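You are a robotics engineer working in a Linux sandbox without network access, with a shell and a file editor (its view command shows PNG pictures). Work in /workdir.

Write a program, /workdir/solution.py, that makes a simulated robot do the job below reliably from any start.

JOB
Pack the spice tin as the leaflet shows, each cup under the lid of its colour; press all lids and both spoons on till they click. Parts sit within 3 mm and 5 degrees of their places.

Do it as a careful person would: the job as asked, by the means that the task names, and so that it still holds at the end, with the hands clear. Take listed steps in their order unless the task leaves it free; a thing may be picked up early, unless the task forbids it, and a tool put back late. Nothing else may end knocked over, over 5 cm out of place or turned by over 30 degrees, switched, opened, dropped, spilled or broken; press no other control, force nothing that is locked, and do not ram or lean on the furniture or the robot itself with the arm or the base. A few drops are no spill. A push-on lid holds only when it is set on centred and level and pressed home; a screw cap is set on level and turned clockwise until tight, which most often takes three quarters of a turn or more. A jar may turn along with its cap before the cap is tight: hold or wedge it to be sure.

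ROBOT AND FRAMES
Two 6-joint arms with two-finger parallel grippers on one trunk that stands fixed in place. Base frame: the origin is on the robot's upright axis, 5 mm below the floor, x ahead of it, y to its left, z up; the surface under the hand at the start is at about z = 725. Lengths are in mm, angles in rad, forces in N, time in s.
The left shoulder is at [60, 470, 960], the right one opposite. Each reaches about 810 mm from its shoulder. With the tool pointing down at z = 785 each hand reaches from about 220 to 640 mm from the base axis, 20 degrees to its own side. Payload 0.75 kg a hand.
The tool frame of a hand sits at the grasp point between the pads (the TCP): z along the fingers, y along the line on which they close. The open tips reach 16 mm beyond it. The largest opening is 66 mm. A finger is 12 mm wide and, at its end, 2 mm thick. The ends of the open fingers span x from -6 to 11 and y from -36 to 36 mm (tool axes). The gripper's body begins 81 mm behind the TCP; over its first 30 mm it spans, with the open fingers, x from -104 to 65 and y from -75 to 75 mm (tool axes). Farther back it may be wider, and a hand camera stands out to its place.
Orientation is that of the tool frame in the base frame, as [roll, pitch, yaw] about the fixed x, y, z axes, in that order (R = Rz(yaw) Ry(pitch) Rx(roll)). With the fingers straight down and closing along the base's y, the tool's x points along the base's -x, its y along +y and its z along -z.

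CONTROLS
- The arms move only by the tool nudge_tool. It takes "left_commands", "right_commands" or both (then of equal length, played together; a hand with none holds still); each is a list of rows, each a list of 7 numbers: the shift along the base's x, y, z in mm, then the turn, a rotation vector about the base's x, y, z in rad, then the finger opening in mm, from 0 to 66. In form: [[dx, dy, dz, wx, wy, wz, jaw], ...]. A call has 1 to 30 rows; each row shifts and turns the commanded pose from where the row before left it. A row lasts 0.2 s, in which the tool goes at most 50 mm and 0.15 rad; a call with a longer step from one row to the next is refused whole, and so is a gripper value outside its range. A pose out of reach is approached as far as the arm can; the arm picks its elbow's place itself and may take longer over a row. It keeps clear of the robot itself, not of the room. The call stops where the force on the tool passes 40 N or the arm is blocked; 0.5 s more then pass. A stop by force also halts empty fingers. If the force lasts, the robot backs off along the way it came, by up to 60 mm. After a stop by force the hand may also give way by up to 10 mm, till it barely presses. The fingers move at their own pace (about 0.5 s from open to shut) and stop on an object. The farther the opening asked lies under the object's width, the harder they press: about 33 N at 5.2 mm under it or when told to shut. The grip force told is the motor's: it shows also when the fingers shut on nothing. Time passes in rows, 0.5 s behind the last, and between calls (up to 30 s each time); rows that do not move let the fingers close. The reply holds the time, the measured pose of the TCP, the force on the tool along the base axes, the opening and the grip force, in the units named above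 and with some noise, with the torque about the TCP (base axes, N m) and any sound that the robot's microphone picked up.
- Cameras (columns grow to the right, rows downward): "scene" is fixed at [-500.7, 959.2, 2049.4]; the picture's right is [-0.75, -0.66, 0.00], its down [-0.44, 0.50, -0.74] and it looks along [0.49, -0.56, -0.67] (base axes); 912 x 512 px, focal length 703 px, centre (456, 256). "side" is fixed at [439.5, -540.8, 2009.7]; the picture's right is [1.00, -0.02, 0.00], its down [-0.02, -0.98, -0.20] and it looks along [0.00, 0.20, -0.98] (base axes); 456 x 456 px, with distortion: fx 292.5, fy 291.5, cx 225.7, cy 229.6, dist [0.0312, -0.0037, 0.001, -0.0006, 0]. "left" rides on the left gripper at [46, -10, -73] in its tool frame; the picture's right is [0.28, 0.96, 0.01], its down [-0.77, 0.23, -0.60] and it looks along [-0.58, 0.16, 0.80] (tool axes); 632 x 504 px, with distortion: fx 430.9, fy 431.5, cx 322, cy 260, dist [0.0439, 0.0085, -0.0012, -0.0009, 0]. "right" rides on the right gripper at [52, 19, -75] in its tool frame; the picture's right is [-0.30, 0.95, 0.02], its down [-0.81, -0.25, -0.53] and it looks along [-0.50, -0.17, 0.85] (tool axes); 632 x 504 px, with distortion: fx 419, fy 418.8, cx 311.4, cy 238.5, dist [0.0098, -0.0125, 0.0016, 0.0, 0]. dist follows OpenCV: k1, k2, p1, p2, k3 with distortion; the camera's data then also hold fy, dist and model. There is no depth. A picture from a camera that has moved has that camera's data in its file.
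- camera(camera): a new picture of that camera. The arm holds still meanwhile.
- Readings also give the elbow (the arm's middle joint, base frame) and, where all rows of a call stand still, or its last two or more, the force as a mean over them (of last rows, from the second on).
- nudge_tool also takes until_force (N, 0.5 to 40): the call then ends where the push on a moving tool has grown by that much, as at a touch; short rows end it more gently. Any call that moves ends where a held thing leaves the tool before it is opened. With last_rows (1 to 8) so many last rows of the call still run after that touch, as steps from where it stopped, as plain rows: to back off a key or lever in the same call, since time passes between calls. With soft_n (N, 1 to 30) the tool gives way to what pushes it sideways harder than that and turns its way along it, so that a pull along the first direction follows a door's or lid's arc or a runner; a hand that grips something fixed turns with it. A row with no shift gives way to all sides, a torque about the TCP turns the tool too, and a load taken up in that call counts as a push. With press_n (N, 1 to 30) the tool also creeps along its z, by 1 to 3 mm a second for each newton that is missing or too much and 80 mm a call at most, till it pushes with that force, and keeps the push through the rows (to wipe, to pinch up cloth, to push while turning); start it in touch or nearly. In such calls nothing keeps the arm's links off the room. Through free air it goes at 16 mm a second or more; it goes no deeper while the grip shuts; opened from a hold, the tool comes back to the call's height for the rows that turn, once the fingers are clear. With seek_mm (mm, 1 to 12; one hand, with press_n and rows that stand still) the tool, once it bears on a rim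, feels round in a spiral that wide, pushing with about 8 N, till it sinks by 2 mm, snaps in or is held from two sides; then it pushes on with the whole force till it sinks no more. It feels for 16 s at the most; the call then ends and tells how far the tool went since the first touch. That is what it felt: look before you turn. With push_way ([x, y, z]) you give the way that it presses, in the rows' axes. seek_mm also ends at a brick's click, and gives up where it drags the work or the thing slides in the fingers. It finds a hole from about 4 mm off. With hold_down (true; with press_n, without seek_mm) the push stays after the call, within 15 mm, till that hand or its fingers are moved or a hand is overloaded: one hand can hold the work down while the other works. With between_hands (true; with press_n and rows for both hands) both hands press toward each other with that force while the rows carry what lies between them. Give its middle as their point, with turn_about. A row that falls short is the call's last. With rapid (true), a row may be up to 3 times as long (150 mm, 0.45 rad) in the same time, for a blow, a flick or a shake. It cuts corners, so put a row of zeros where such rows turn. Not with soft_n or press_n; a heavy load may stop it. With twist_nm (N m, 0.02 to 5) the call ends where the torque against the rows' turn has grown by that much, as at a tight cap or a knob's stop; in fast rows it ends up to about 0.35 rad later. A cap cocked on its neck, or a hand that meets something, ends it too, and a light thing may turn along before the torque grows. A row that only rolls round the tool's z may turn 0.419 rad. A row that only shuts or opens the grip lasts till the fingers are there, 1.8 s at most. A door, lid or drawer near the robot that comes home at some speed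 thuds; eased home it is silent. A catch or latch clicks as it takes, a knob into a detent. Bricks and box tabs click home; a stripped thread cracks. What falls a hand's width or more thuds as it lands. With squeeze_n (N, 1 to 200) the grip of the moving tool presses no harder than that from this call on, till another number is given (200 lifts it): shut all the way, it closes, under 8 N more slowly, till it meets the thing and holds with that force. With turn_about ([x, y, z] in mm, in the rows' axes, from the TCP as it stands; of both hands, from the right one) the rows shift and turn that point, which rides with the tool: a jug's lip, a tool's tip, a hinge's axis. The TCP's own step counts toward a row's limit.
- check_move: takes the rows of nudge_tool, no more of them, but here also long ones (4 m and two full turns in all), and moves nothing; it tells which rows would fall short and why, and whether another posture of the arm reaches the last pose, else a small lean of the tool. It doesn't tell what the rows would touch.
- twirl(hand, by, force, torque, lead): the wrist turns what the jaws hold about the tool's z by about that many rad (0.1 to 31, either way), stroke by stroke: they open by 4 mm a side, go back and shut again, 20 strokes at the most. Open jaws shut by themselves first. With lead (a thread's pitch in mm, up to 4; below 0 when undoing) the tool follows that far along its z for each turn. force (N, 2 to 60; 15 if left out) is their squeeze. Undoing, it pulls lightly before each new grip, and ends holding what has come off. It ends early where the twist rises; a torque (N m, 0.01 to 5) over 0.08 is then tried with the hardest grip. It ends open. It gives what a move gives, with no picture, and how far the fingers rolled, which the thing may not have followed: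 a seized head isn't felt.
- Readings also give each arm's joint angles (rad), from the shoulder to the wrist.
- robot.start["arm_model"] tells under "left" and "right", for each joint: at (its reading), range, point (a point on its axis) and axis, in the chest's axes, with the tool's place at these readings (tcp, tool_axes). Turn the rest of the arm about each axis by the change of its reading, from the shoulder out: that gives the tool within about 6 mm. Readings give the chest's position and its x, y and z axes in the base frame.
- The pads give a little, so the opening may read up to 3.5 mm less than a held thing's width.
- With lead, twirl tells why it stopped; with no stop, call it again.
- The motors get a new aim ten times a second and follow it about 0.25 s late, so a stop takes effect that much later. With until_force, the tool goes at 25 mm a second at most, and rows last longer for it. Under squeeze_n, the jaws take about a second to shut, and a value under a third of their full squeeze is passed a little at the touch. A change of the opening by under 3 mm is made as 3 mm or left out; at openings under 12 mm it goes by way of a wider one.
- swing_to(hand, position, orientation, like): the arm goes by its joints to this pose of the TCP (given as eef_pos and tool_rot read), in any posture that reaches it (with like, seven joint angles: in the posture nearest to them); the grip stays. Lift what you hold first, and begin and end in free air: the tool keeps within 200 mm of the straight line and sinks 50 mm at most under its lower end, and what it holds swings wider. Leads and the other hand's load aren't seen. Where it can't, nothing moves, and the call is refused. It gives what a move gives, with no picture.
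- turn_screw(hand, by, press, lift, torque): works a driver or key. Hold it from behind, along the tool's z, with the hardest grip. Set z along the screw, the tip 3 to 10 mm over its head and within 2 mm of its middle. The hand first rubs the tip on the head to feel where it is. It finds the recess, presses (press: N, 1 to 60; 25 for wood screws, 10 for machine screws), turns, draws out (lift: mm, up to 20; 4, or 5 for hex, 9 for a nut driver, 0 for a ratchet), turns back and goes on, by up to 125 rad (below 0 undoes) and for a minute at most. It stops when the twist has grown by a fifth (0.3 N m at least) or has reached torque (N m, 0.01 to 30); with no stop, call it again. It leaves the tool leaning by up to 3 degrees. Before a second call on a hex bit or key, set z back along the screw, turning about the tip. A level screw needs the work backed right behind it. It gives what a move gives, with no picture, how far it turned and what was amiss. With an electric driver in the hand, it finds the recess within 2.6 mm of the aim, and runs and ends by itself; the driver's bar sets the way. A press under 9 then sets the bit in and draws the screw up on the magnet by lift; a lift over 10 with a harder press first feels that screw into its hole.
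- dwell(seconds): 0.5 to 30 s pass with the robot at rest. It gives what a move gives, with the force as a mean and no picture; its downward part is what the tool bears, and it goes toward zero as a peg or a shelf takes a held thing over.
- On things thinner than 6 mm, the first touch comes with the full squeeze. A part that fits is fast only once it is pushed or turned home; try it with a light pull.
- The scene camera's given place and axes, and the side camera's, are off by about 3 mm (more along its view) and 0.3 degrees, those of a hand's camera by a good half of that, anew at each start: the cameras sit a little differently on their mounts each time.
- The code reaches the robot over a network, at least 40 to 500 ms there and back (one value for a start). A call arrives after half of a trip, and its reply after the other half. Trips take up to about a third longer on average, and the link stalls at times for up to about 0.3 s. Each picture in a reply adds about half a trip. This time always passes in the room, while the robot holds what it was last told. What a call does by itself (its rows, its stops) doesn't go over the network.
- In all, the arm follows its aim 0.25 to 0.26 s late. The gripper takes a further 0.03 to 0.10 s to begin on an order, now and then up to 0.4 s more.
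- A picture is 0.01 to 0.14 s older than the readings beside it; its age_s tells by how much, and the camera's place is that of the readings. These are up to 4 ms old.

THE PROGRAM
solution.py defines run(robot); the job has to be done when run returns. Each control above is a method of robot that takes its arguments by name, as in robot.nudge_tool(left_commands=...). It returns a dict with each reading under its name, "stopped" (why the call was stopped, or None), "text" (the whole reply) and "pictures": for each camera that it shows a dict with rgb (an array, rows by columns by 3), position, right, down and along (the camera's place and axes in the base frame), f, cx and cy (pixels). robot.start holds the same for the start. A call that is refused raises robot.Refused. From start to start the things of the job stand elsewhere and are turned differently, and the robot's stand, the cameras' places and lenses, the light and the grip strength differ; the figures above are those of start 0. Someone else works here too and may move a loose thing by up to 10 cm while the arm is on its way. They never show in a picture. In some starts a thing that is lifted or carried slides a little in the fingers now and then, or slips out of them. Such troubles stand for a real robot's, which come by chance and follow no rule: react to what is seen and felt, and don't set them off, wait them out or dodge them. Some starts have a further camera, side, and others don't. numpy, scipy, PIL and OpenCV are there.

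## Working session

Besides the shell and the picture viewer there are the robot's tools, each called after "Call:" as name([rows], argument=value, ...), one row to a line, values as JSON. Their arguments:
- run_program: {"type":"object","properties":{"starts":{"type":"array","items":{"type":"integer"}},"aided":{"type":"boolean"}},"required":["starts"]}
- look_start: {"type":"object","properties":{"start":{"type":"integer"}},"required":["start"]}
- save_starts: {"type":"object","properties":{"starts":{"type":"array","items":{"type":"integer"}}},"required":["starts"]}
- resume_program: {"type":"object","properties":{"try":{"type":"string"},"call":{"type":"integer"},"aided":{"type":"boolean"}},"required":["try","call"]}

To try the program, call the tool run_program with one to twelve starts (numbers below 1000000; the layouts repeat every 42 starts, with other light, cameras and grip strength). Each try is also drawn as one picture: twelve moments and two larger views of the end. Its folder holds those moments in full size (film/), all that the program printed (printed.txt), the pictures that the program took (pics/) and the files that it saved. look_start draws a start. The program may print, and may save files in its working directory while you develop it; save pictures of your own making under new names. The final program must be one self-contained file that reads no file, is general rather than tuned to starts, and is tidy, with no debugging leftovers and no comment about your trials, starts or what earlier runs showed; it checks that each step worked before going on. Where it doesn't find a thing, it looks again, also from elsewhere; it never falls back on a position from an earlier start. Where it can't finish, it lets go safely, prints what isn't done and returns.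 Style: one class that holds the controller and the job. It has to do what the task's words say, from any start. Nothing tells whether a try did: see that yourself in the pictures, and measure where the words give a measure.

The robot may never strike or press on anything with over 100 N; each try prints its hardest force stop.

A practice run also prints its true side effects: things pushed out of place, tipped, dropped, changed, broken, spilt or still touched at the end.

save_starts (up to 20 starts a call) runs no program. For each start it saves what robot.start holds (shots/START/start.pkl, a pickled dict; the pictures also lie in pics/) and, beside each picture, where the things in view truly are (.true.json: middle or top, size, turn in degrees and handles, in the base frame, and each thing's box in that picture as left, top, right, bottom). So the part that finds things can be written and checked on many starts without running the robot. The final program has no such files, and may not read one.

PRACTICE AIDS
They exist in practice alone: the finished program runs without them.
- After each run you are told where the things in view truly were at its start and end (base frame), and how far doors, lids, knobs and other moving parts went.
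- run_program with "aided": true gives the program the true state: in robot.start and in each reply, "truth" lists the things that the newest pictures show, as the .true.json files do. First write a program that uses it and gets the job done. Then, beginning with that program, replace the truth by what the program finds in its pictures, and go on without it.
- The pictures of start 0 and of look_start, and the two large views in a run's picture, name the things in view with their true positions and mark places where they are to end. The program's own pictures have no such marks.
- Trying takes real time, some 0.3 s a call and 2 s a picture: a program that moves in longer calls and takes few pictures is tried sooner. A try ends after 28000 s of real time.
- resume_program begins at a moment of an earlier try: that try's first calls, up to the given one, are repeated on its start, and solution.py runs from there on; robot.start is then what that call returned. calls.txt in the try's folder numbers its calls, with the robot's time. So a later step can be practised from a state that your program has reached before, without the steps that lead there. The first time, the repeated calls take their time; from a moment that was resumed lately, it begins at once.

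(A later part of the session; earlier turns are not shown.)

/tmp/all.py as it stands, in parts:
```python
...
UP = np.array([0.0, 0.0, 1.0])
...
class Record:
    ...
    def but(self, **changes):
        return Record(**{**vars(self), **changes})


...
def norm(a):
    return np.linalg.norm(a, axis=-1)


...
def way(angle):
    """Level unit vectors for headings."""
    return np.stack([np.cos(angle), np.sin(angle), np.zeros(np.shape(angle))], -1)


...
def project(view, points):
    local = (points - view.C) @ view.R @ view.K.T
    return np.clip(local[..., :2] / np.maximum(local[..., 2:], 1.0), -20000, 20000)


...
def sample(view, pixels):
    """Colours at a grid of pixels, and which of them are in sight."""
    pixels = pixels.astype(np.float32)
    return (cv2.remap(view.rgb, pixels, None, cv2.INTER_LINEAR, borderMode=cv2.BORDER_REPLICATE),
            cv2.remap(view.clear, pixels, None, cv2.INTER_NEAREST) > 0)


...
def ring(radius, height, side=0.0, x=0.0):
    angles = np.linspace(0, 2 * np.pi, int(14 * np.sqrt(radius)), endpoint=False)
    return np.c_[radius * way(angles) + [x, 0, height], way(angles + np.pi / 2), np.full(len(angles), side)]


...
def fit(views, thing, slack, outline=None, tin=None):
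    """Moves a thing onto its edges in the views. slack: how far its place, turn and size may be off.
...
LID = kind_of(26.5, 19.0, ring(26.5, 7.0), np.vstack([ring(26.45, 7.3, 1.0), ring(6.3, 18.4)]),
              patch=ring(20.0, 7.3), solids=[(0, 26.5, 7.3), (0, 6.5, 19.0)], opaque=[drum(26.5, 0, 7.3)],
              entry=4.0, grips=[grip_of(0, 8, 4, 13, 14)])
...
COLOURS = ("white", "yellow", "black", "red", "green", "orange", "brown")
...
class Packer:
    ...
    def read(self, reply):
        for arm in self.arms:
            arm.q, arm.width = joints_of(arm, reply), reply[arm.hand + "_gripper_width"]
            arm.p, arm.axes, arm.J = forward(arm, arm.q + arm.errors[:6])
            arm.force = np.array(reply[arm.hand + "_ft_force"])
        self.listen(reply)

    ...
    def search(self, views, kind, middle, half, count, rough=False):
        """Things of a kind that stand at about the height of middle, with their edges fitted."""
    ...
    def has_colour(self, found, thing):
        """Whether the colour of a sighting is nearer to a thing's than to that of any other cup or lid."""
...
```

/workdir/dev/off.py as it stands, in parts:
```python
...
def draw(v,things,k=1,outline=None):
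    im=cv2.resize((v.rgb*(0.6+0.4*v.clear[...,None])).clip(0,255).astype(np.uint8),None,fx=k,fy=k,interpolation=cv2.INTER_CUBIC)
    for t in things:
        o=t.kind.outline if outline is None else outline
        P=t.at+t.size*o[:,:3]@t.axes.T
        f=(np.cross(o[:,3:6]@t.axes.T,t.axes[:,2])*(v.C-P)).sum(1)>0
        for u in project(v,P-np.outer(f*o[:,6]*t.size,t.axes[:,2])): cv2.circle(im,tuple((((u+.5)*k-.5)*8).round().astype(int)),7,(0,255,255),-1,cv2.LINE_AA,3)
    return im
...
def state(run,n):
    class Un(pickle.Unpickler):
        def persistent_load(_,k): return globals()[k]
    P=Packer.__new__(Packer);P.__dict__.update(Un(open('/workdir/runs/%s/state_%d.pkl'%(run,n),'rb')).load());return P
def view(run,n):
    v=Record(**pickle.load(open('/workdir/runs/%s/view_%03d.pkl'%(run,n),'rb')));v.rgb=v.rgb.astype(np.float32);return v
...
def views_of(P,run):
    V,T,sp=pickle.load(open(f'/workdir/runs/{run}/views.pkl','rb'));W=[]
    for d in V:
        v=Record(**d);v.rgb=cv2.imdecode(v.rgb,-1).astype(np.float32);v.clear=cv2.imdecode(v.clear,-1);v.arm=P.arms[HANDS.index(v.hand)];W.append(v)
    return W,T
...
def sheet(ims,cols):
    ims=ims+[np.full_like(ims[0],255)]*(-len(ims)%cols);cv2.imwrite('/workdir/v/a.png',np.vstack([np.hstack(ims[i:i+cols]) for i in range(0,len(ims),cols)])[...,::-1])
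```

```bash
cd /workdir && cat src/d_vision.py src/i_plan.py
```

```text
# ---------------------------------------------------------------- outlines
# An outline has one row for each point of an edge: place, tangent, and the depth of the side below it.
# Where that side faces the camera, its lower edge is the one that stands out.

def ring(radius, height, side=0.0, x=0.0):
    angles = np.linspace(0, 2 * np.pi, int(14 * np.sqrt(radius)), endpoint=False)
    return np.c_[radius * way(angles) + [x, 0, height], way(angles + np.pi / 2), np.full(len(angles), side)]


def line(a, b, side=0.0, pitch=2.0):
    a, along = np.array(a, float), np.subtract(b, a)
    count = max(1, int(norm(along) / pitch))
    shares = (np.arange(count)[:, None] + 0.5) / count
    return np.c_[a + shares * along, np.tile(np.r_[along / norm(along), side], (count, 1))]


def box(x0, x1, y0, y1, height, side=0.0, pitch=2.0):
    corners = [(x0, y0, height), (x1, y0, height), (x1, y1, height), (x0, y1, height)]
    return np.vstack([line(corners[i - 1], corners[i], side, pitch) for i in range(4)])


def edge_profiles(view, outline, thing, reach, tin):
    """Edge strength across a thing's outline, and how its points move with the thing's pose and size."""
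    offsets, tangents = thing.size * outline[:, :3] @ thing.axes.T, outline[:, 3:6] @ thing.axes.T
    facing = (np.cross(tangents, thing.axes[:, 2]) * (view.C - thing.at - offsets)).sum(1) > 0
    offsets = offsets - np.outer(facing * outline[:, 6] * thing.size, thing.axes[:, 2])
    points = thing.at + offsets
    across = np.cross(points - view.C, tangents)
    across /= norm(across)[:, None]
    pixels = project(view, points)
    normal = (project(view, points + 0.1 * tangents) - pixels) @ [[0, 1], [-1, 0]]
    normal /= norm(normal)[:, None] + 1e-9
    across *= ((project(view, points + 0.1 * across) - pixels) * normal).sum(1, keepdims=True) / 0.1
    colours, seen = sample(view, pixels[:, None] + np.arange(-2 * reach, 2 * reach + 1)[:, None] / 2 * normal[:, None])
    strength = norm(cv2.filter2D(colours, -1, np.array([[-1, -2, -2, 0, 2, 2, 1]]) / 9)) * seen
    use = seen[:, 2 * reach]
    if tin is not None:
        depth = tin.at[2] + TIN.height * tin.size - points[:, 2]
        at_rim = points + (depth / (view.C[2] - points[:, 2]))[:, None] * (view.C - points)
        use &= (depth < 4) | (norm((at_rim - tin.at)[:, :2]) < BORE * tin.size - 0.5)
    slope = np.c_[across, np.cross(offsets, across), (across * offsets).sum(1)]
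    return strength[use], slope[use]


def fit(views, thing, slack, outline=None, tin=None):
    """Moves a thing onto its edges in the views. slack: how far its place, turn and size may be off.

    Returns the share of its visible outline that lies on edges, and how many outlines' worth was visible.
    """
    outline = thing.kind.outline if outline is None else outline
    slack, state, random = np.array(slack, float), np.zeros(7), np.random.default_rng(0)
    at, axes, size, reach = thing.at, thing.axes, thing.size, 24
    steps = np.arange(-2 * reach, 2 * reach + 1) / 2
    for spread, blur in ((1.0, 2.0), (0.45, 1.2), (0.2, 0.7), (0, 1.5), (0, 1.0), (0, 0.7), (0, 0.6)):
        strength, slope = map(np.vstack, zip(*[edge_profiles(view, outline, thing, reach, tin) for view in views]))
        if len(slope) < 12:
            return 0.0, 0.0
        each, slope = np.arange(len(slope)), slope * slack
        stands_out = strength / (cv2.blur(strength, (19, 1)) + 2.0)
        if spread:
            tries = np.vstack([np.zeros(7), spread * random.normal(size=(1200, 7))])
            index = np.clip(2 * (tries @ slope.T + reach) + 0.5, 0, 4 * reach).astype(int)
            score = cv2.GaussianBlur(stands_out, (0, 1), 2 * blur)[each, index].mean(1)
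            state += tries[np.argmax(score - 0.004 * ((state + tries) ** 2).sum(1))]
        else:
            below, above = np.roll(strength, 1, 1), np.roll(strength, -1, 1)
            peaks = stands_out * (strength > below) * (strength >= above)
            best = np.argmax(peaks * np.exp(-0.5 * (steps / 1.5 / blur) ** 2), 1)
            miss = steps[best] + (0.25 * (above - below) / (np.abs(2 * strength - below - above) + 1e-6))[each, best]
            weight = np.minimum(peaks[each, best], 1.5) ** 2 / (1 + (miss / blur) ** 2) ** 2 / 2
            state += np.linalg.solve(slope.T * weight @ slope + np.eye(7), slope.T @ (weight * miss) - state)
        change = state * slack
        thing.at, thing.axes, thing.size = at + change[:3], turn(change[3:6]) @ axes, size * (1 + change[6])
    return np.mean((np.abs(miss) < 1) & (peaks[each, best] > 0.9)), len(slope) / len(outline)


def from_above(views, middle, half, step, heading=0.0):
    """Each view's colours and weights on a level grid whose columns run toward heading."""
    count = 2 * int(half / step) + 1
    span = step * np.c_[way(heading), way(heading + np.pi / 2)]
    corner, cells = middle - span.sum(1) * (count // 2), np.arange(count, dtype=np.float32)
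    for view in views:
        H, flags = view.K @ view.R.T @ np.c_[span, corner - view.C], cv2.WARP_INVERSE_MAP
        seen = cv2.warpPerspective(view.clear, H, (count, count), flags=flags | cv2.INTER_NEAREST)
        seen = cv2.erode(seen, np.ones((3, 3))) * (H[2, 0] * cells + H[2, 1] * cells[:, None] + H[2, 2] > 0)
        if seen.any():
            u, v, height = np.r_[(view.C - corner) @ span / step, view.C[2] - middle[2]].astype(np.float32)
            apart = (cells * step - u) ** 2 + (cells[:, None] * step - v) ** 2 + height ** 2
            yield (cv2.warpPerspective(view.rgb, H, (count, count), flags=flags | cv2.INTER_LINEAR),
                   seen * (height ** 2 / apart) ** 2 * 300 / height)


def edge_field(views, middle, half, step, heading=0.0):
    """Edges on a level grid, with their doubled angles as two layers; a third tells what is in sight."""
    total = np.zeros((2 * int(half / step) + 1,) * 2 + (3,), np.float32)
    for colours, weight in from_above(views, middle, half, step, heading):
        gx, gy = (cv2.Sobel(colours, -1, *order, scale=1 / 8) for order in ((1, 0), (0, 1)))
        xx, yy, xy = (cv2.transform(a * b, np.ones((1, 3))) for a, b in ((gx, gx), (gy, gy), (gx, gy)))
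        share = weight / (xx + yy + 0.5 * cv2.blur(xx + yy, (5, 5)) + 9)
        total += cv2.merge([(xx - yy) * share, 2 * xy * share, weight])
    return total / (total[..., 2:] + 0.02)


def scan(field, outline, step, headings=(0.0,)):
    """For each cell of a field, how well an outline fits there, and at which heading."""
    best, which, half = np.full(field.shape[:2], -1.0), np.zeros(field.shape[:2]), int(norm(outline[:, :2]).max() / step) + 2
    for heading in headings:
        kernel, angles = np.zeros((2 * half + 1, 2 * half + 1, 3), np.float32), 2 * (heading_of(outline[:, 3:]) + heading)
        column, row, _ = (outline[:, :3] @ turn(UP * heading).T / step + half).round().astype(int).T
        np.add.at(kernel, (row, column), np.c_[-np.cos(angles), -np.sin(angles), np.ones(len(angles))] / len(angles))
        a, b, seen = (cv2.filter2D(field[..., i], -1, kernel[..., i], borderType=cv2.BORDER_CONSTANT) for i in range(3))
        score = (a + b) / np.sqrt(np.maximum(seen, 0.3))
        which[score > best] = heading
        best = np.maximum(best, score)
    return best, which


def detect(views, kind, size, middle, half, count=1):
    """The likeliest places for things of a kind that stand at the height of middle, best first."""
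    step, top, found = kind.step, middle + UP * kind.mark[0, 2] * size, []
    score, heading = scan(edge_field(views, top, half + kind.radius, step), kind.mark * size, step, kind.headings)
    cells = (np.arange(len(score)) - len(score) // 2) * step
    score[np.hypot(cells, cells[:, None]) > half] = -1
    for _ in range(count):
        row, column = np.unravel_index(score.argmax(), score.shape)
        found.append(Record(kind=kind, size=size, at=middle + [cells[column], cells[row], 0],
                            axes=turn(UP * heading[row, column]), score=score[row, column]))
        score[np.hypot(cells - cells[column], cells[:, None] - cells[row]) < 1.35 * kind.radius] = -1
    return [thing for thing in found if thing.score > 0.1]


def fit_tray(views, tray):
    """Sets each side of a tray where its rim shows."""
    half = tray.kind.half * tray.size
    field = edge_field(views, tray.at + UP * tray.kind.height, half.max() + 40, 2.0, heading_of(tray.axes[:, 0]))[..., 0]
    cells, sides = (np.arange(len(field)) - len(field) // 2) * 2.0, []
    for lines, (across, along) in ((field, half), (-field.T, half[::-1])):
        rims = np.convolve(lines[np.abs(cells) < along - 30].mean(0), np.hanning(7) / 3, "same")
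        sides.append([cells[np.argmax(rims - ((cells - side * (across - 6)) / 70) ** 2)] for side in (-1, 1)])
    tray.at, tray.half = tray.at + tray.axes[:, :2] @ np.mean(sides, 1), np.ptp(sides, 1) / 2 + 4


def work_area(views, middle, trays):
    """The sides of the part of the table that reaches from the trays to its front edge."""
    corners = np.array([tray.at + tray.axes[:, :2] @ (tray.half * side) for tray in trays for side in product((-1, 1), repeat=2)])
    field, best, front = edge_field(views, middle, 420, 2.0), 0.3, corners
    for heading in np.pi + np.arange(-0.5, 0.5, 0.005):
        depths = np.minimum(((corners - middle) @ way(heading)).max() + np.arange(6, 100, 1.5), 320)
        spots = depths[:, None, None] * way(heading) + np.arange(-260, 261, 4)[:, None] * way(heading + np.pi / 2)
        columns, rows, _ = (spots / 2 + len(field) // 2).round().astype(int).T
        scores = field[rows, columns, :2].mean(0) @ way(2 * heading)[:2]
        if scores.max() > best:
            best = scores.max()
            front = corners + np.outer(depths[scores.argmax()] - (corners - middle) @ way(heading), way(heading))
    return ConvexHull(np.vstack([corners, front])[:, :2]).equations


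def nearest_views(views, thing, count=10):
    """The views that show most of a thing from closest by."""
    spots = thing.at + thing.size * thing.kind.mark[None, ::4, :3] @ thing.axes.T
    return sorted(views, key=lambda view: -sample(view, project(view, spots))[1].mean() ** 2 / norm(view.C - thing.at))[:count]


def colour_of(views, thing):
    """Logarithm of a thing's colour, from the views that look most steeply at it."""
    spots = thing.at + thing.size * thing.kind.patch[:, :3] @ thing.axes.T
    steep = sorted(views, key=lambda view: (thing.at[2] - view.C[2]) / norm(thing.at - view.C))
    colours = np.vstack([colour[seen] for colour, seen in (sample(view, project(view, spots[None])) for view in steep)])
    return np.log(np.median(colours[:3 * len(spots)], 0) + 15) if len(colours) else np.zeros(3)


def sort_by_colour(things, colours):
    """For each of the given colours, the thing that has it, whatever the light."""
    seen, chosen = np.array([thing.colour for thing in things]), np.arange(len(colours))
    for _ in range(2):
        apart = norm(colours[:, None] - colours.mean(0) - seen + seen[chosen].mean(0))
        chosen = linear_sum_assignment(apart ** 2 - [thing.score for thing in things])[1]
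    return [things[i] for i in chosen]

    # ------------------------------------------------------------ planning

    def clearance(self, points, ignore):
        """How far each point is from the tin, the trays, the parts, the table and the robot's own stand."""
        def beside(across, above):
            return np.hypot(np.maximum(across, 0), np.maximum(above, 0)) + np.minimum(np.maximum(across, above), 0)

        z, middle = points[..., 2], points.reshape(-1, 3).mean(0)
        wall = np.abs(norm(points[..., :2] - self.tin.at[:2]) - (BORE + TIN.radius) / 2 * self.size) - 1.6
        gap = np.minimum(beside(wall, z - self.tin.at[2] - TIN.height * self.size), z - self.table + 1)
        gap = np.minimum(gap, beside(points[..., 0] - STAND[0], np.abs(z - STAND[1]) - STAND[2]))
        for tray in self.trays:
            gap = np.minimum(gap, beside(np.abs(self.outside(tray, points) + 4) - 3.5, z - self.table - tray.kind.height))
        for thing in self.parts:
            if thing is not ignore and norm((thing.at - middle)[:2]) < thing.kind.radius + 100:
                for x, radius, top in self.size * np.array(thing.kind.solids):
                    at = thing.at + x * thing.axes[:, 0]
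                    gap = np.minimum(gap, beside(norm(points[..., :2] - at[:2]) - radius, z - at[2] - top))
        return gap

    def pose_costs(self, arm, tips, axes, opening, ignore):
        """How awkward it is to have the fingertips at these places with these axes."""
        p = tips - axes @ TIP
        wrist = p - arm.tool_length * axes[..., 2] - arm.shoulder
        far = np.maximum(norm(wrist), norm(wrist + UP * 35))
        swing = np.abs(wrap(heading_of(axes[..., 1]) - np.pi / 2 - heading_of(wrist)))
        lean = np.arccos(-np.clip(axes[..., 2, 2], -1, 1))
        bend, rise = np.arccos(np.minimum(norm(wrist) / arm.span, 1)), np.arcsin(wrist[..., 2] / norm(wrist))
        pitch = np.arctan2(-axes[..., 2, 2], (axes[..., 2] * way(heading_of(wrist))).sum(-1)) - bend + rise
        cost = (4 * lean ** 2 + 300 * np.maximum(lean - 0.5, 0) ** 2 + 0.15 * swing ** 2
                + (np.maximum(far - 545, 0) / 22) ** 2 + (np.maximum(far - 570, 0) / 6) ** 2 + 30 * np.maximum(0.35 - pitch, 0))
        fine = (far < REACH) & (swing < 2.6) & (np.pi / 2 - bend - rise - arm.straight < arm.limits[1, 1] - 0.03)
        if fine.any():
            points = p[fine][:, None] + hand_points(opening) @ axes[fine].transpose(0, 2, 1)
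            gap = np.minimum(self.clearance(points, ignore).min(1),
                             np.maximum(self.clutter.query(points[:, -45:], distance_upper_bound=50)[0].min(1) / 6, 1))
            cost[fine] += 0.35 * np.maximum(4.5 - gap, 0) ** 2 + 20 * np.maximum(-gap, 0)
        return np.where(fine, cost, np.inf)

    def best_poke(self, place, thing):
        """The arm and the axes with which shut fingertips best get to a place on a thing."""
        poses = CUP.grips[0].axes.reshape(-1, 3, 3)
        costs = np.array([self.pose_costs(arm, place, poses, 0, thing) for arm in self.arms])
        arm, pose = np.unravel_index(costs.argmin(), costs.shape)
        return self.arms[arm], poses[pose]

    def grip_point(self, grip, site, axes):
        """Where the fingertips hold a thing at a site, with their lowest corner at the grip's height."""
        lean = axes[..., 2] * [1, 1, 0]
        return (site.at + self.size * (grip.x * site.axes[:, 0] + grip.height * UP)
                + grip.ahead * lean + 5 * norm(lean)[..., None] * UP)

    def grip_costs(self, arm, thing, site):
        """The ways to hold a thing at a site, by heading and lean: their grips, axes and costs."""
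        ways = []
        for grip in thing.kind.grips:
            axes = turn(UP * heading_of(site.axes[:, 0])) @ grip.axes
            tips = self.grip_point(grip, site, axes) + UP * (CUP.height + 3 - grip.height) * (thing.kind is CUP and site.packed)
            costs = self.pose_costs(arm, tips, axes, grip.width * self.size + (3 if site is thing else grip.room), thing)
            ways.append(([grip] * len(axes), axes, costs + (np.inf if ways and site.packed else 0)))
        grips, axes, costs = map(np.concatenate, zip(*ways))
        return Record(arm=arm, site=site, grips=grips, axes=axes, costs=costs)

    def opening_for(self, thing, width, tips, axes):
        """The fingertips' place and opening that keep best clear of both a thing and what is around it."""
        def cost(sides):
            hand = hand_points(width + sum(sides)) - TIP + [0, (sides[1] - sides[0]) / 2, 0]
            gap = self.clearance(tips + hand @ axes.T, thing).min()
            return sum(max(6 - room, 0) ** 2 for room in (gap, *sides)) + 100 * (width + sum(sides) > OPEN)

        sides = min(product((1.5, 2.5, 3.5, 4.5, 6), repeat=2), key=cost)
        return tips + (sides[1] - sides[0]) / 2 * axes[:, 1], width + sum(sides)

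    @staticmethod
    def best_carry(thing, taking, leaving):
        """The cheapest way to take a thing and to leave it with the same hold on it."""
        total = taking.costs[:, None] + leaving.costs
        if thing.kind in (GLASS, SPOON):
            total[~np.eye(len(total), dtype=bool)] = np.inf
        take, leave, lean = np.unravel_index(total.argmin(), total.shape)
        return Record(cost=total.min(), arm=taking.arm, site=leaving.site, grip=taking.grips[take],
                      take=taking.axes[take, lean], leave=leaving.axes[leave, lean])

    def overhang(self, places):
        """How far places lie beyond the part of the table that is worked on."""
        return (places[:, :2] @ self.area[:, :2].T + self.area[:, 2]).max(1)

    def free_spots(self, radius, ignore):
        """Level places on the table or a tray with nothing within radius."""
        spots = np.mgrid[200:720:5, -600:600:5, self.table:self.table + 1].reshape(3, -1).T
        rims = np.min([self.outside(tray, spots) for tray in self.trays], 0)
        spots[:, 2] += TRAY_FLOOR * (rims < 0)
        free = self.overhang(spots) < -12 - 0.8 * radius
        free &= np.abs(rims + 6) > radius + 6
        for thing in self.parts + [self.tin]:
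            if thing is not ignore and not (thing.packed and ignore is self.tin):
                for x, reach, _ in self.size * np.array(thing.kind.solids):
                    free &= norm((spots - thing.at - x * thing.axes[:, 0])[:, :2]) > radius + reach
        return spots[free]

    def resting_spots(self, thing, first, second):
        """A few free spots at which one arm might leave a thing for another."""
        spots = self.free_spots(thing.kind.radius * self.size + 5, thing)
        for favour in (0, 50, -50):
            if len(spots):
                far = np.maximum(norm((spots - first.shoulder)[:, :2]) + favour, norm((spots - second.shoulder)[:, :2]) - favour)
                spot = spots[np.argmin(np.maximum(far, 520) + 0.05 * norm(spots - thing.at))]
                spots = spots[norm(spots - spot) > 20]
                yield spot

    def detours(self, thing, taking, arm):
        """Carries of a thing to resting sites, each with the ways in which an arm can take it on from there."""
        headings = np.arange(24 if thing.kind in (GLASS, SPOON) else 1) * np.pi / 12
        for spot, heading in product(self.resting_spots(thing, taking.arm, arm), headings):
            site = Record(at=spot, axes=turn(UP * heading), packed=False)
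            yield self.best_carry(thing, taking, self.grip_costs(taking.arm, thing, site)), self.grip_costs(arm, thing, site)

    def plans(self, thing, goals):
        """For each goal, the next carry that brings a thing there, straight or by way of a resting site."""
        takings, known = [self.grip_costs(arm, thing, thing) for arm in self.arms], {}
        for goal in goals:
            ends = [self.grip_costs(arm, thing, goal) for arm in self.arms]
            best = cheapest(self.best_carry(thing, *pair) for pair in zip(takings, ends))
            for taking, end in product(takings, ends):
                if taking.costs.min() + DETOUR + end.costs.min() < best.cost:
                    if (taking, end.arm) not in known:
                        known[taking, end.arm] = list(self.detours(thing, taking, end.arm))
                    for carry, onward in known[taking, end.arm]:
                        cost = carry.cost + DETOUR + self.best_carry(thing, onward, end).cost
                        best = cheapest([best, carry.but(cost=cost)])
            yield best

    def place_for_tin(self):
        """Where the tin is handiest for both arms, or where it stands if that is nearly as good."""
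        def strain(distance):
            return (np.maximum(distance - 600, 0) / 30) ** 2 + (np.maximum(distance - 680, 0) / 8) ** 2

        def distances(places):
            return [norm((places - arm.shoulder)[..., :2]) for arm in self.arms]

        spots = self.free_spots(TIN.radius * self.size + 3, self.tin)
        spots = spots[(norm(spots - self.tin.at) < SHIFT) & (spots[:, 0] > 300) & (spots[:, 2] == self.table)]
        spots, rests = np.vstack([self.tin.at, spots]), self.free_spots(CUP.radius * self.size + 6, self.tin)
        rests = rests[np.argsort(np.max(distances(rests), 0))[:600]]
        covered = norm(spots[:, None] - rests) < (TIN.radius + CUP.radius) * self.size + 10
        relay = DETOUR + np.where(covered, np.inf, sum(map(strain, distances(rests)))).min(1)
        right, left = distances(spots)
        costs = 2 * np.minimum(strain(left), strain(np.maximum(right, distances(self.glass.at)[0] - 20)))
        for own, other, ahead in ((right, left, 50), (right, left, 90), (left, right, 0), (left, right, 50)):
            costs += np.minimum(strain(own + ahead), strain(other + ahead) + relay)
        costs[0] -= 10 if self.tops() else 1.5
        return spots[np.argmin(costs + 0.03 * norm(spots - self.tin.at))]

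    def choose_heading(self):
        """Turns the ring of cups, and the clips with it, to where the arms get at them best."""
        headings, sites = np.arange(24) * np.pi / 12, []
        for self.heading in headings:
            goals = [self.goals(thing)[0] for thing in self.cups[1:] + [self.glass]]
            sites.append(goals + 2 * self.clips(goals[-1]))
        things, parts, self.parts = self.cups[1:] + [self.glass] + self.spoons + self.spoons[::-1], self.parts, self.spoons
        costs = np.array([[min(carry.cost, HOPELESS) for carry in self.plans(*pair)] for pair in zip(things, zip(*sites))])
        totals = costs[:-4].sum(0) + [costs[-4:-2].sum(0), costs[-2:].sum(0)]
        swap, best = np.unravel_index(totals.argmin(), totals.shape)
        self.parts, self.heading, self.spoons = parts, headings[best], self.spoons[::-1] if swap else self.spoons
```

```bash
cd /workdir && cat dev/x_dev.py dev/x_log.py dev/off.py dev/ed.py; cat v/tr.sh; ls runs | tail -8; ls runs/*046* | head -30
```

```text
import pickle,time,copy,os
np.set_printoptions(precision=1,suppress=True,linewidth=200)
def _draw(v,t,o,before=None):
    im=(v.rgb*(0.7+0.3*v.clear[...,None])).clip(0,255).astype(np.uint8);P=t.at+t.size*o[:,:3]@t.axes.T
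    f=(np.cross(o[:,3:6]@t.axes.T,t.axes[:,2])*(v.C-P)).sum(1)>0
    for u in project(v,P-np.outer(f*o[:,6]*t.size,t.axes[:,2])): cv2.circle(im,tuple((u*8).round().astype(int)),6,(0,255,255),-1,cv2.LINE_AA,3)
    return im
_fit=fit
def fit(views,thing,slack,outline=None,tin=None):
    a=thing.at;r=_fit(views,thing,slack,outline,tin)
    if len(views)==1 and hasattr(views[0],'n'):
        v=views[0];v.k=getattr(v,'k',0)+1;im=_draw(v,thing,thing.kind.outline if outline is None else outline)
        cv2.putText(im,'%d %.2f %.2f %s'%(v.n,*r,thing.at-a),(5,20),0,.6,(255,0,255),2);cv2.imwrite('fit_%03d_%d.jpg'%(v.n,v.k),im[...,::-1])
    return r
class Spy:
    def __init__(s,robot): s.r=robot;s.start=robot.start;s.Refused=robot.Refused;s.n=0;s.T={t['name']:t for t in robot.start.get('truth',[])};s.f=open('trace.txt','w');s.last=robot.start;s.spoons=[]
    def __getattr__(s,name):
        def call(**k):
            if s.n>1500: raise SystemExit('too many calls')
            r=getattr(s.r,name)(**k);s.n+=1;s.T.update({t['name']:t for t in r.get('truth',[])})
            for t in r.get('truth',[]):
                if 'spoon' in t['name']: s.spoons=[u for u in s.spoons if norm(np.subtract(u['centre'],t['centre']))>3]+[t]
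            if 'clock' in r and 'left_eef_pos' in r:
                s.last=r;x={k:v for k,v in r.items() if v and 'joints allow' not in k and not k.startswith(('stops so','stopped in')) and not k.startswith(('left_','right_','left joints','right joints','chest','clock','text','truth','pictures'))}
                if x: (x!={'heard':'snap'} and print('  !',s.n,str(x)[:200]));print('  !',s.n,x,file=s.f)
            return r
        return call
class Dev(Packer):
    def look(s,arm):
        v=Packer.look(s,arm);v.n=s.robot.n
        if s.parts:
            w=copy.copy(v);w.rgb=w.rgb.astype(np.uint8);w.arm=None;w.hand=arm.hand;pickle.dump(w.__dict__,open('view_%03d.pkl'%v.n,'wb'))
        return v
    def move(s,arm,*legs,**k):
        try: Packer.move(s,arm,*legs,**k)
        finally: print(s.robot.n,s.robot.last['clock'],arm.hand[0],'goal',legs[-1][0],'miss',arm.p-legs[-1][0],turn_of(arm.axes@legs[-1][1].T)*1e3,'F',arm.force,'w',arm.width,'spare',(arm.aim-arm.q-lead(arm,arm.q,arm.sense))*1e3,file=s.robot.f,flush=True)
    def save(s,tag):
        K=['TIN','CUP','LID','GLASS','SPOON','CUP_TRAY','LID_TRAY']
        class Pk(pickle.Pickler):
            def persistent_id(_,o):
                if o is Record: return 'Record'
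                for k in K:
                    if o is globals()[k]: return k
        Pk(open('state_%d.pkl'%s.robot.n,'wb')).dump({k:v for k,v in s.__dict__.items() if k not in('robot','views')});print('== saved',s.robot.n,tag,'t',s.robot.last['clock'])
    def load(s,run,n):
        class Un(pickle.Unpickler):
            def persistent_load(_,k): return globals()[k]
        s.__dict__.update(Un(open('/workdir/runs/%s/state_%d.pkl'%(run,n),'rb')).load());s.robot.n=n;s.views=[]
SP=dict(zip(COLOURS,'salt turmeric mustard chilli cardamom masala cumin'.split()))
def true(P,name):
    T=P.robot.T;c,k=(name.split()+[''])[:2];n='glass tin lid' if c=='glass' else SP[c]+' cup' if k=='cup' else c+' cup lid'
    f=lambda t:np.r_[t['centre'][:2],t['foot_top_z'][0]]
    return (f(T[n])-f(T['round spice tin']),T[n]['tilt']) if n in T else None
def resume(robot,run,n):
    P=Dev.__new__(Dev);P.robot=Spy(robot);P.load(run,n);return P
def _wrap(name,after):
    def f(s,*a,**k):
        arm=a[0] if hasattr(a[0],'hand') else None;pre=(getattr(arm,'hold',0),getattr(arm,'hold_axes',np.eye(3)),s.robot.n)
        r=getattr(Packer,name)(s,*a,**k);after(s,a,r,pre);return r
    setattr(Dev,name,f)
def _t(s,*a): print('   ',s.robot.n,*a,file=s.robot.f,flush=True)
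_wrap('see_load',lambda s,a,r,pre:_t(s,'HOLD',a[0].load.name,'w',a[0].width,a[0].hold-pre[0],turn_of(a[0].hold_axes@pre[1].T)*1e3))
_wrap('guide',lambda s,a,r,pre:_t(s,'GUIDE',r,'to',np.array(a[4][-1:]),'calls',s.robot.n-pre[2]))
_wrap('see_tin',lambda s,a,r,pre:_t(s,'SEE',s.tin.at,'head %.1f'%np.degrees(s.heading),' '.join(t.name[:2] for t in r),np.array([norm((c.at-s.slot(i))[:2]) for i,c in enumerate(s.cups) if c.packed])))
def _send(s,arm,aims):
    try: Packer.send(s,arm,aims)
    finally:
        if getattr(s,'goal',None) is not None: _t(s,'PRESS',arm.p+arm.axes@s.point-s.goal,'F',turn(-UP*bearing(arm,arm.p))@arm.force,arm.width,s.robot.last.get('heard'))
def _press(s,arm,point,goal,*a):
    s.goal=goal;s.point=point;_t(s,'PRESS0',arm.p+arm.axes@point-s.goal,'F',turn(-UP*bearing(arm,arm.p))@arm.force)
    try: return Packer.press(s,arm,point,goal,*a)
    finally: s.goal=None
Dev.send=_send;Dev.press=_press
def _attempt(s,step,*a):
    r=Packer.attempt(s,step,*a)
    if not r: print('\n T',s.robot.n,str(s.trouble)[4:70]);_t(s,'TROUBLE',step.__name__,s.trouble)
    return r
def _transfer(s,t):
    s.note='';n=s.robot.n;_t(s,'TRANSFER',t.name)
    try: Packer.transfer(s,t)
    finally:
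        s.quiet_save();print('%d'%s.robot.n,t.name[:2],s.note,errs(s,t) if t.packed else '>',end='; ')
def _grasp(s,t,c):
    s.note='%s%.0f/%.0f'%(c.arm.hand[0],c.cost,100*np.arccos(-c.take[2,2]));Packer.grasp(s,t,c)
def _seek(s,t):
    a=t.at;n=s.robot.n
    try: Packer.seek(s,t)
    finally: print('  seek',n,s.robot.n,t.name,t.at-a)
def quiet_save(s):
    import io,contextlib
    tr=s.__dict__.pop('trouble',None)
    with contextlib.redirect_stdout(io.StringIO()): s.save('')
    s.trouble=tr
def errs(P,t=None):
    T=P.robot.T
    if not T: return ''
    if t is not None and t.kind in (GLASS,SPOON): return true(P,'glass lid')[0] if t.kind is GLASS else 'ok'
    c=np.array([true(P,t.name)[0][:2] for t in P.cups]);k=[i for i,t in enumerate(P.cups) if t.packed and i]
    if not k: return ''
    h=np.angle(np.mean([np.exp(1j*(heading_of(c[i])-(i-1)*np.pi/3)) for i in k]))
    return np.array([norm(c[i]-(i>0)*55.6*P.size*way(h+(i-1)*np.pi/3)[:2]) for i in [0]+k]).max().round(1)
def _tidy(s):
    n=s.robot.n;Packer.tidy(s);s.quiet_save();print('%d-%d tidy'%(n,s.robot.n),errs(s),max(norm((c.at-s.slot(i))[:2]) for i,c in enumerate(s.cups)).round(1))
def _survey(s):
    try: Packer.survey(s)
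    finally: keep(s)
    s.quiet_save();print(s.robot.n,'survey size %.3f'%s.size,s.tin.at,[int(norm((s.tin.at-a.shoulder)[:2])) for a in s.arms])
def keep(P):
    V=[]
    for v in P.views:
        d={k:v.__dict__[k] for k in ('K','slop','q','width','p','axes','C','R','J')};d['hand']=v.arm.hand
        d['rgb']=cv2.imencode('.png',v.rgb.clip(0,255).round().astype(np.uint8))[1];d['clear']=cv2.imencode('.png',v.clear)[1];V.append(d)
    pickle.dump((V,P.robot.T,P.robot.spoons),open('views.pkl','wb'))
Dev.attempt=_attempt;Dev.transfer=_transfer;Dev.grasp=_grasp;Dev.seek=_seek;Dev.quiet_save=quiet_save;Dev.tidy=_tidy;Dev.survey=_survey
def run(robot):
    P=Dev(Spy(robot));P.run();print('END',P.robot.n,P.robot.last['clock'])
import sys,pickle,glob,time,copy;sys.path.insert(0,'/workdir/dev')
import numpy as np
np.set_printoptions(precision=2,suppress=True,linewidth=200)
from plot import *
_s=''.join(open(f).read() for f in sorted(glob.glob('/workdir/src/*.py')));open('/tmp/all.py','w').write(_s);exec(compile(_s,'/tmp/all.py','exec'))
def load6(st):
    L=pickle.load(open(f'/workdir/runs/006_start{st}/log.pkl','rb'));S=L[0][2]
    arms={h:arm_of(S,h) for h in HANDS};V=[]
    errs,pts=pickle.load(open(f'/workdir/v/cal{st}.pkl','rb'))
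    for h,e in zip(HANDS,errs):
        a=arms[h];a.errors=e.copy();a.errors[6:9]+=a.eye-turn(e[9:])@a.eye
    T={}
    for i,e in enumerate(L[1:]):
        n,k,r=e[:3]
        if n=='camera':
            h=k['camera']
            if h not in arms or (st==0 and i<52): continue
            v=view_of(r['pictures'][h],arms[h]);hide_fingers(v,3);T.update({t['name']:t for t in r.get('truth',[])});v.call=i+1;V.append(v)
        elif 'left_eef_pos' in r:
            for h,a in arms.items(): a.q=joints_of(a,r);a.width=r[h+'_gripper_width']
    return T,arms,V
def draw(v,things,k=1,outline=None):
    im=cv2.resize((v.rgb*(0.6+0.4*v.clear[...,None])).clip(0,255).astype(np.uint8),None,fx=k,fy=k,interpolation=cv2.INTER_CUBIC)
    for t in things:
        o=t.kind.outline if outline is None else outline
        P=t.at+t.size*o[:,:3]@t.axes.T
        f=(np.cross(o[:,3:6]@t.axes.T,t.axes[:,2])*(v.C-P)).sum(1)>0
        for u in project(v,P-np.outer(f*o[:,6]*t.size,t.axes[:,2])): cv2.circle(im,tuple((((u+.5)*k-.5)*8).round().astype(int)),7,(0,255,255),-1,cv2.LINE_AA,3)
    return im
def crop(v,t,n=380,outline=None):
    u=project(v,t.at+UP*t.kind.height/2);r=1.3*t.kind.radius*v.K[0,0]/((t.at-v.C)@v.R[:,2]);k=n/2/r
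    w=copy.copy(v);M=np.array([[k,0,n/2-k*u[0]],[0,k,n/2-k*u[1]],[0,0,1]]);w.K=M@v.K
    w.rgb=cv2.warpAffine(v.rgb,M[:2],(n,n),flags=cv2.INTER_CUBIC);w.clear=cv2.warpAffine(v.clear,M[:2],(n,n))
    return draw(w,[t],outline=outline)
def load(run,tags=None):
    import json
    S,log,pics=pickle.load(open(f'/workdir/runs/{run}/log.pkl','rb'));arms=[arm_of(S,h) for h in HANDS];V=[]
    for h,tag,q,w,p in pics:
        if tags and tag not in tags: continue
        a=arms[HANDS.index(h)];a.q=q;a.width=w;v=view_of(p,a);hide_fingers(v,6);v.tag=tag;V.append(v)
    return {t['name']:t for t in S['truth']},arms,V,log,S
def load14(st):
    T,arms,V,log,S=load(f'014_start{st}');E,SL,pts=pickle.load(open(f'/workdir/v/c14_{st}.pkl','rb'))
    for a,e in zip(arms,E): a.errors=e
    for v,s in zip(V,SL): v.slop=s;pose_view(v)
    return T,arms,V,pts,S
def near(V,c,n=10,r=20): return sorted([v for v in V if sample(v,project(v,(c+r*way(np.arange(12)))[None]))[1].mean()>.8],key=lambda v:norm(v.C-c))[:n]
def foot(t): return np.r_[t['centre'][:2],t['foot_top_z'][0]]
def state(run,n):
    class Un(pickle.Unpickler):
        def persistent_load(_,k): return globals()[k]
    P=Packer.__new__(Packer);P.__dict__.update(Un(open('/workdir/runs/%s/state_%d.pkl'%(run,n),'rb')).load());return P
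def view(run,n):
    v=Record(**pickle.load(open('/workdir/runs/%s/view_%03d.pkl'%(run,n),'rb')));v.rgb=v.rgb.astype(np.float32);return v
def truth(st): 
    import json
    T={}
    for f in glob.glob(f'/workdir/shots/{st}/pics/*.true.json'):
        j=json.load(open(f));T.update({t['name']:t for t in (j if isinstance(j,list) else j['things'])})
    return T
def polar(v,c,r0,r1,step=.1,n=360):
    rr=np.arange(r0,r1,step);P=c+rr[:,None,None]*way(np.arange(n)*2*np.pi/n)[None];col,s=sample(v,project(v,P));return rr,col,s
def surveyed(st):
    d=sorted(glob.glob(f'/workdir/runs/*_start{st}/views.pkl'))[-1].split('/')[-2]
    n=min(int(f.split('_')[-1][:-4]) for f in glob.glob(f'/workdir/runs/{d}/state_*.pkl'));return state(d,n)
def views_of(P,run):
    V,T,sp=pickle.load(open(f'/workdir/runs/{run}/views.pkl','rb'));W=[]
    for d in V:
        v=Record(**d);v.rgb=cv2.imdecode(v.rgb,-1).astype(np.float32);v.clear=cv2.imdecode(v.clear,-1);v.arm=P.arms[HANDS.index(v.hand)];W.append(v)
    return W,T
def chart(P,title='',k=.42):
    im=np.full((int(700*k),int(1300*k),3),255,np.uint8);u=lambda p:(int((650-p[1])*k),int((830-p[0])*k))
    for p in P.clutter.data: cv2.circle(im,u(p),1,(255,150,150) if p[2]<P.table+60 else (200,0,0),-1)
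    for a in P.arms:
        for r in (560,650,700): cv2.circle(im,u(a.shoulder),int(r*k),(180,220,180),1)
    cv2.line(im,u((182,-650)),u((182,650)),(0,0,0))
    for t in P.trays: cv2.polylines(im,[np.array([u(t.at+t.axes[:,:2]@(t.kind.half*t.size*c)) for c in ([1,1],[1,-1],[-1,-1],[-1,1])])],True,(120,120,120))
    for t in P.parts+[P.tin]:
        for x,r,_ in P.size*np.array(t.kind.solids): cv2.circle(im,u(t.at+x*t.axes[:,0]),int(r*k),(0,0,200),1)
    cv2.putText(im,title,(3,15),0,.5,(0,0,0));return im
def sheet(ims,cols):
    ims=ims+[np.full_like(ims[0],255)]*(-len(ims)%cols);cv2.imwrite('/workdir/v/a.png',np.vstack([np.hstack(ims[i:i+cols]) for i in range(0,len(ims),cols)])[...,::-1])
def sub(f,*pairs):
    f='/workdir/'+f;s=open(f).read()
    for a,b in pairs:
        assert s.count(a)==1,(f,a,s.count(a)); s=s.replace(a,b)
    open(f,'w').write(s)
def cut(f,a,b,new):
    f='/workdir/'+f;s=open(f).read();i=s.index(a);j=s.index(b,i+1) if b else len(s);open(f,'w').write(s[:i]+new+s[j:])
#!/bin/bash
awk -v a=$2 -v b=$3 '{n=($1=="!")?$2:$1} n>=a && n<=b' /workdir/runs/$1/trace.txt | sed 's/ spare.*//; s/  */ /g' | cut -c1-${4:-130}
046_start16
046_start19
046_start24
046_start27
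046_start28
047_start19
047_start28
048_start10
runs/046_start0:
calls.txt
film
film.png
fit_069_1.jpg
fit_077_1.jpg
fit_079_1.jpg
fit_079_2.jpg
fit_092_1.jpg
fit_100_1.jpg
fit_100_2.jpg
fit_100_3.jpg
fit_103_1.jpg
fit_111_1.jpg
fit_113_1.jpg
fit_113_2.jpg
fit_113_3.jpg
fit_121_1.jpg
fit_129_1.jpg
fit_129_2.jpg
fit_129_3.jpg
fit_129_4.jpg
fit_132_1.jpg
fit_140_1.jpg
fit_142_1.jpg
fit_142_2.jpg
fit_142_3.jpg
fit_142_4.jpg
fit_144_1.jpg
fit_146_1.jpg
```

```bash
cd /workdir && cp -r src dev/src_v3 && cat runs/046_start27/printed.txt | tail -32 | cut -c1-400; ls runs/046_start27 | grep -E 'state|view_' | tr '\n' ' ' | cut -c1-2500
```

```text
66 survey size 0.951 [ 515.3 -105.3  714.5] [583, 733]
  seek 76 80 tin [ 5.2 -5.4 -0.1]
109 wh r0/12 ; 142 ye r0/12 1.8; 175 bl r0/6 2.3; 204 re r1/36 2.3; 233 gr r1/36 1.9; 266 or r1/36 2.4; 300 br r1/24 2.2; 319 wh l7/6 >; 360 wh r2/42 3.0; 379 ye l7/6 >; 411 ye r2/42 2.2; 430 bl l7/12 >; 442 bl r2/42 >; 
 T 442 fingers missed the black lid
  seek 445 450 black lid [  47.9 -166.6   39.6]
450 bl r2/42 >; 
 T 450 black lid was moved
462 bl r1/0 >; 
 T 462 fingers missed the black lid
473 bl r1/0 >; 
 T 473 fingers missed the black lid
484 bl r1/0 >; 
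 T 484 fingers missed the black lid
495 bl r1/0 >; 
 T 495 fingers missed the black lid
Stopped because the fingers missed the black lid. Not packed: black lid, red lid, green lid, orange lid, brown lid, glass lid, first spoon, second spoon.
END 496 925.7
state_109.pkl state_142.pkl state_175.pkl state_204.pkl state_233.pkl state_266.pkl state_300.pkl state_319.pkl state_360.pkl state_379.pkl state_411.pkl state_430.pkl state_442.pkl state_450.pkl state_462.pkl state_473.pkl state_484.pkl state_495.pkl state_66.pkl view_069.pkl view_078.pkl view_080.pkl view_083.pkl view_091.pkl view_093.pkl view_101.pkl view_109.pkl view_112.pkl view_120.pkl view_122.pkl view_134.pkl view_142.pkl view_145.pkl view_153.pkl view_155.pkl view_167.pkl view_175.pkl view_178.pkl view_186.pkl view_188.pkl view_196.pkl view_204.pkl view_207.pkl view_215.pkl view_217.pkl view_225.pkl view_233.pkl view_236.pkl view_244.pkl view_246.pkl view_258.pkl view_266.pkl view_269.pkl view_277.pkl view_279.pkl view_292.pkl view_300.pkl view_304.pkl view_313.pkl view_323.pkl view_331.pkl view_333.pkl view_364.pkl view_373.pkl view_383.pkl view_391.pkl view_393.pkl view_415.pkl view_424.pkl view_434.pkl view_445.pkl view_448.pkl view_450.pkl view_454.pkl view_465.pkl view_476.pkl view_487.pkl 
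```

```bash
cd /workdir && cat > v/q1.py <<'E'
exec(open('/workdir/dev/off.py').read())
run='046_start27'
P=state(run,442)
V=[view(run,n) for n in (434,445,448,450,454)]
th=P.lids[2]
print(th.at,P.table)
for level in (P.table+3,P.table+39):
    for f in P.search(V[2:4],LID,np.r_[th.at[:2],level],220,10):
        k=f.but(); 
        sup=fit(V[2:4],k,[0.3,0.3,0.3,0,0,0,0],ring(6.3,18.4))
        print(f.at,'score %.2f sup %.2f seen %.2f'%(f.score,f.support,f.seen),'knob %.2f %.2f'%sup,P.has_colour(f,th),f.colour-th.colour)
sheet([draw(v,[th]) for v in V[:4]],2)
E
python v/q1.py
```

```text
[425.01  46.74 713.74] 714.5176421887627
[ 532.78 -138.85  718.19] score 0.66 sup 0.69 seen 1.00 knob 0.29 1.00 False [ 0.28 -0.52 -0.7 ]
[434.17 -79.06 717.22] score 0.53 sup 0.68 seen 0.87 knob 0.29 1.00 False [ 0.03 -0.15 -0.4 ]
[ 481.29 -167.45  718.12] score 0.51 sup 0.65 seen 1.00 knob 0.11 1.00 True [-0.33 -0.45 -0.5 ]
[419.3  107.12 716.  ] score 0.48 sup 0.66 seen 2.00 knob 0.81 2.00 True [-0.04 -0.03 -0.01]
[ 431.85 -138.77  719.07] score 0.39 sup 0.57 seen 1.00 knob 1.00 1.00 False [0.87 0.76 0.17]
[503.02 -31.48 717.37] score 0.32 sup 0.65 seen 1.27 knob 0.46 2.00 False [ 0.3  -0.1  -0.33]
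[429.49 -94.78 753.03] score 0.63 sup 0.96 seen 1.00 knob 0.91 1.00 False [0.88 0.78 0.18]
[ 472.94 -119.82  753.37] score 0.59 sup 0.68 seen 1.00 knob 0.29 1.00 True [-0.34 -0.45 -0.5 ]
[518.86 -94.36 753.05] score 0.52 sup 0.60 seen 1.63 knob 0.50 1.77 False [ 0.31 -0.46 -0.64]
[475.12 -70.02 752.73] score 0.49 sup 0.67 seen 1.64 knob 0.47 1.83 False [0.97 1.01 1.07]
[518.14 -49.34 751.8 ] score 0.42 sup 0.62 seen 1.95 knob 0.27 2.00 True [0.22 0.35 0.03]
[470.76 -20.74 752.52] score 0.34 sup 0.60 seen 1.57 knob 0.43 2.00 False [ 0.37 -0.06 -0.32]
```

View /workdir/v/a.png

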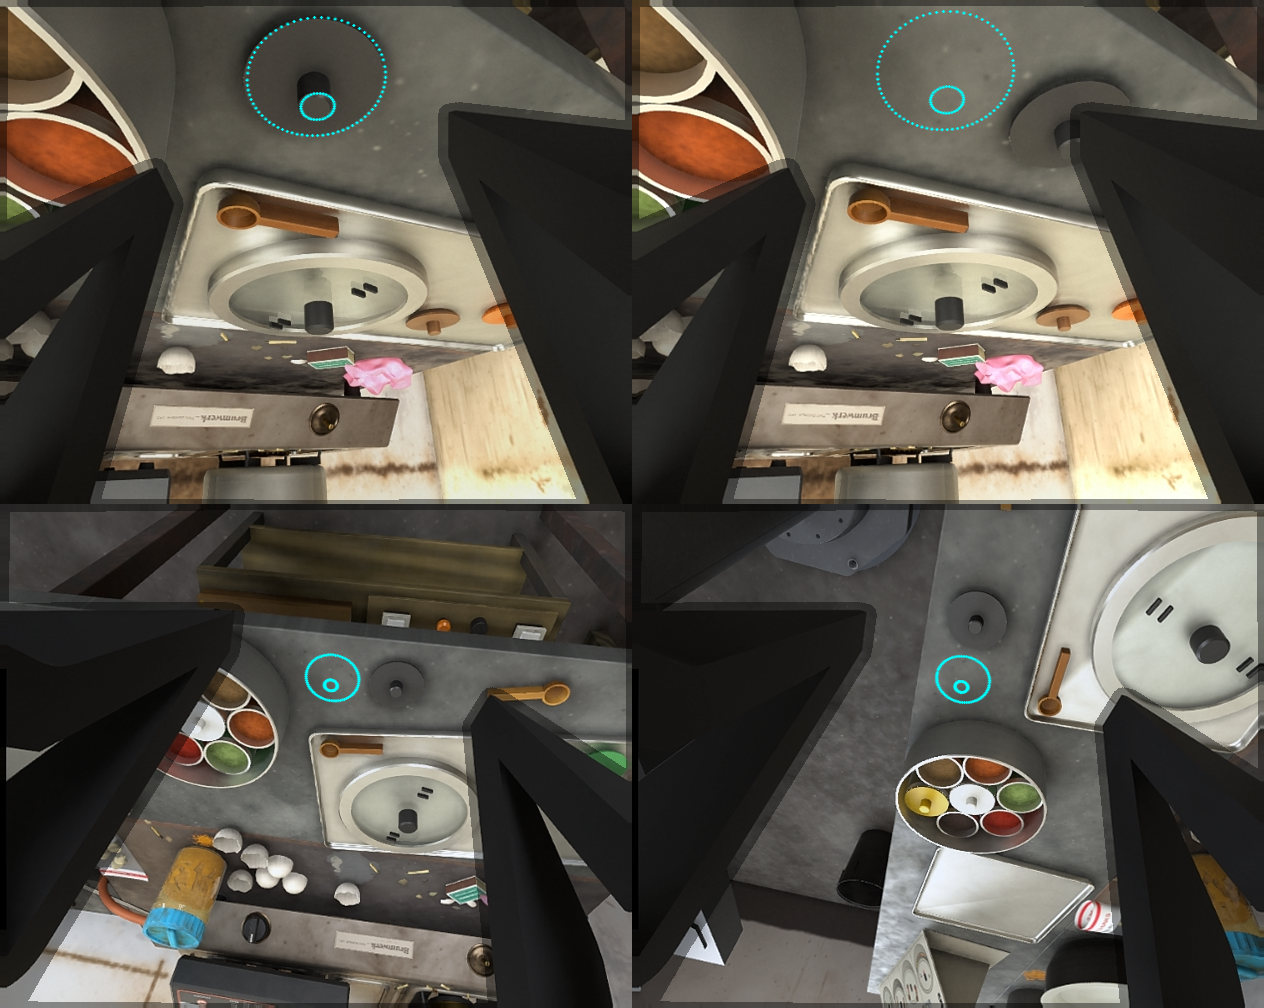

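```bash
cd /workdir && cat > v/q2.py <<'E'
exec(open('/workdir/dev/off.py').read())
A={'lid':[[] for _ in range(7)],'cup':[[] for _ in range(7)]}
rng=np.random.default_rng(0)
for st in (0,10,15,19,27,28):
    run=f'046_start{st}';P=state(run,66);V,T=views_of(P,run)
    for i in range(7):
        for nm,t in (('lid',P.lids[i]),('cup',P.cups[i].but(kind=LID,at=P.cups[i].at+UP*31))):
            W=[v for v in V if sample(v,project(v,(t.at+UP*10+28*way(np.arange(12)))[None]))[1].all() and 230<norm(v.C-t.at)<430]
            for _ in range(3):
                if len(W)<2: continue
                w=[W[j] for j in rng.choice(len(W),2,replace=False)]
                w=[v.but(C=v.C+rng.normal(size=3)*0.7) for v in w]
                k=t.but();s=fit(w,k,[1.5,1.5,1,0,0,.02,.002])[0]
                A[nm][i].append((s,fit(w,k.but(),[0.3,.3,.3,0,0,0,0],ring(6.3,18.4))[0],np.mean([fit([v],k.but(),[0.5,.5,.3,0,0,0,0],ring(6.3,18.4))[0] for v in w])))
for nm in A:
    for i in range(7):
        a=np.array(A[nm][i]);print(nm,COLOURS[i],len(a),*[np.percentile(a[:,j],[0,10,50,90,100]) for j in range(3)])
E
python v/q2.py
```

```text
lid white 18 [0.6  0.68 0.82 0.9  0.91] [0.5  0.61 0.76 0.85 0.89] [0.56 0.73 0.79 0.88 0.89]
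lid yellow 6 [0.57 0.67 0.84 0.88 0.89] [0.63 0.65 0.77 0.81 0.81] [0.73 0.74 0.79 0.81 0.81]
lid black 12 [0.64 0.69 0.78 0.86 0.92] [0.44 0.53 0.72 0.9  0.93] [0.53 0.56 0.76 0.94 0.96]
lid red 6 [0.69 0.77 0.9  0.91 0.91] [0.7  0.75 0.86 0.97 1.  ] [0.81 0.84 0.88 1.   1.  ]
lid green 9 [0.64 0.7  0.9  0.94 0.95] [0.63 0.73 0.83 0.97 0.99] [0.8  0.82 0.9  0.99 1.  ]
lid orange 15 [0.51 0.64 0.89 0.95 0.99] [0.54 0.59 0.83 0.95 0.96] [0.86 0.86 0.9  0.96 0.96]
lid brown 15 [0.56 0.62 0.82 0.9  0.93] [0.59 0.6  0.73 0.91 0.94] [0.71 0.78 0.86 0.95 0.96]
cup white 12 [0.32 0.38 0.61 0.74 0.77] [0.16 0.19 0.29 0.45 0.49] [0.21 0.23 0.36 0.47 0.49]
cup yellow 15 [0.37 0.43 0.52 0.63 0.67] [0.13 0.16 0.26 0.4  0.43] [0.14 0.19 0.3  0.43 0.5 ]
cup black 15 [0.33 0.36 0.4  0.53 0.6 ] [0.03 0.11 0.26 0.38 0.41] [0.06 0.15 0.3  0.43 0.44]
cup red 18 [0.35 0.36 0.47 0.58 0.68] [0.09 0.19 0.26 0.4  0.5 ] [0.1  0.21 0.28 0.41 0.46]
cup green 15 [0.42 0.43 0.48 0.61 0.68] [0.24 0.33 0.41 0.53 0.54] [0.23 0.33 0.41 0.57 0.59]
cup orange 15 [0.32 0.35 0.41 0.63 0.68] [0.11 0.16 0.21 0.32 0.37] [0.17 0.18 0.23 0.33 0.39]
cup brown 6 [0.29 0.37 0.5  0.57 0.58] [0.26 0.29 0.39 0.45 0.47] [0.29 0.3  0.39 0.47 0.49]
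```

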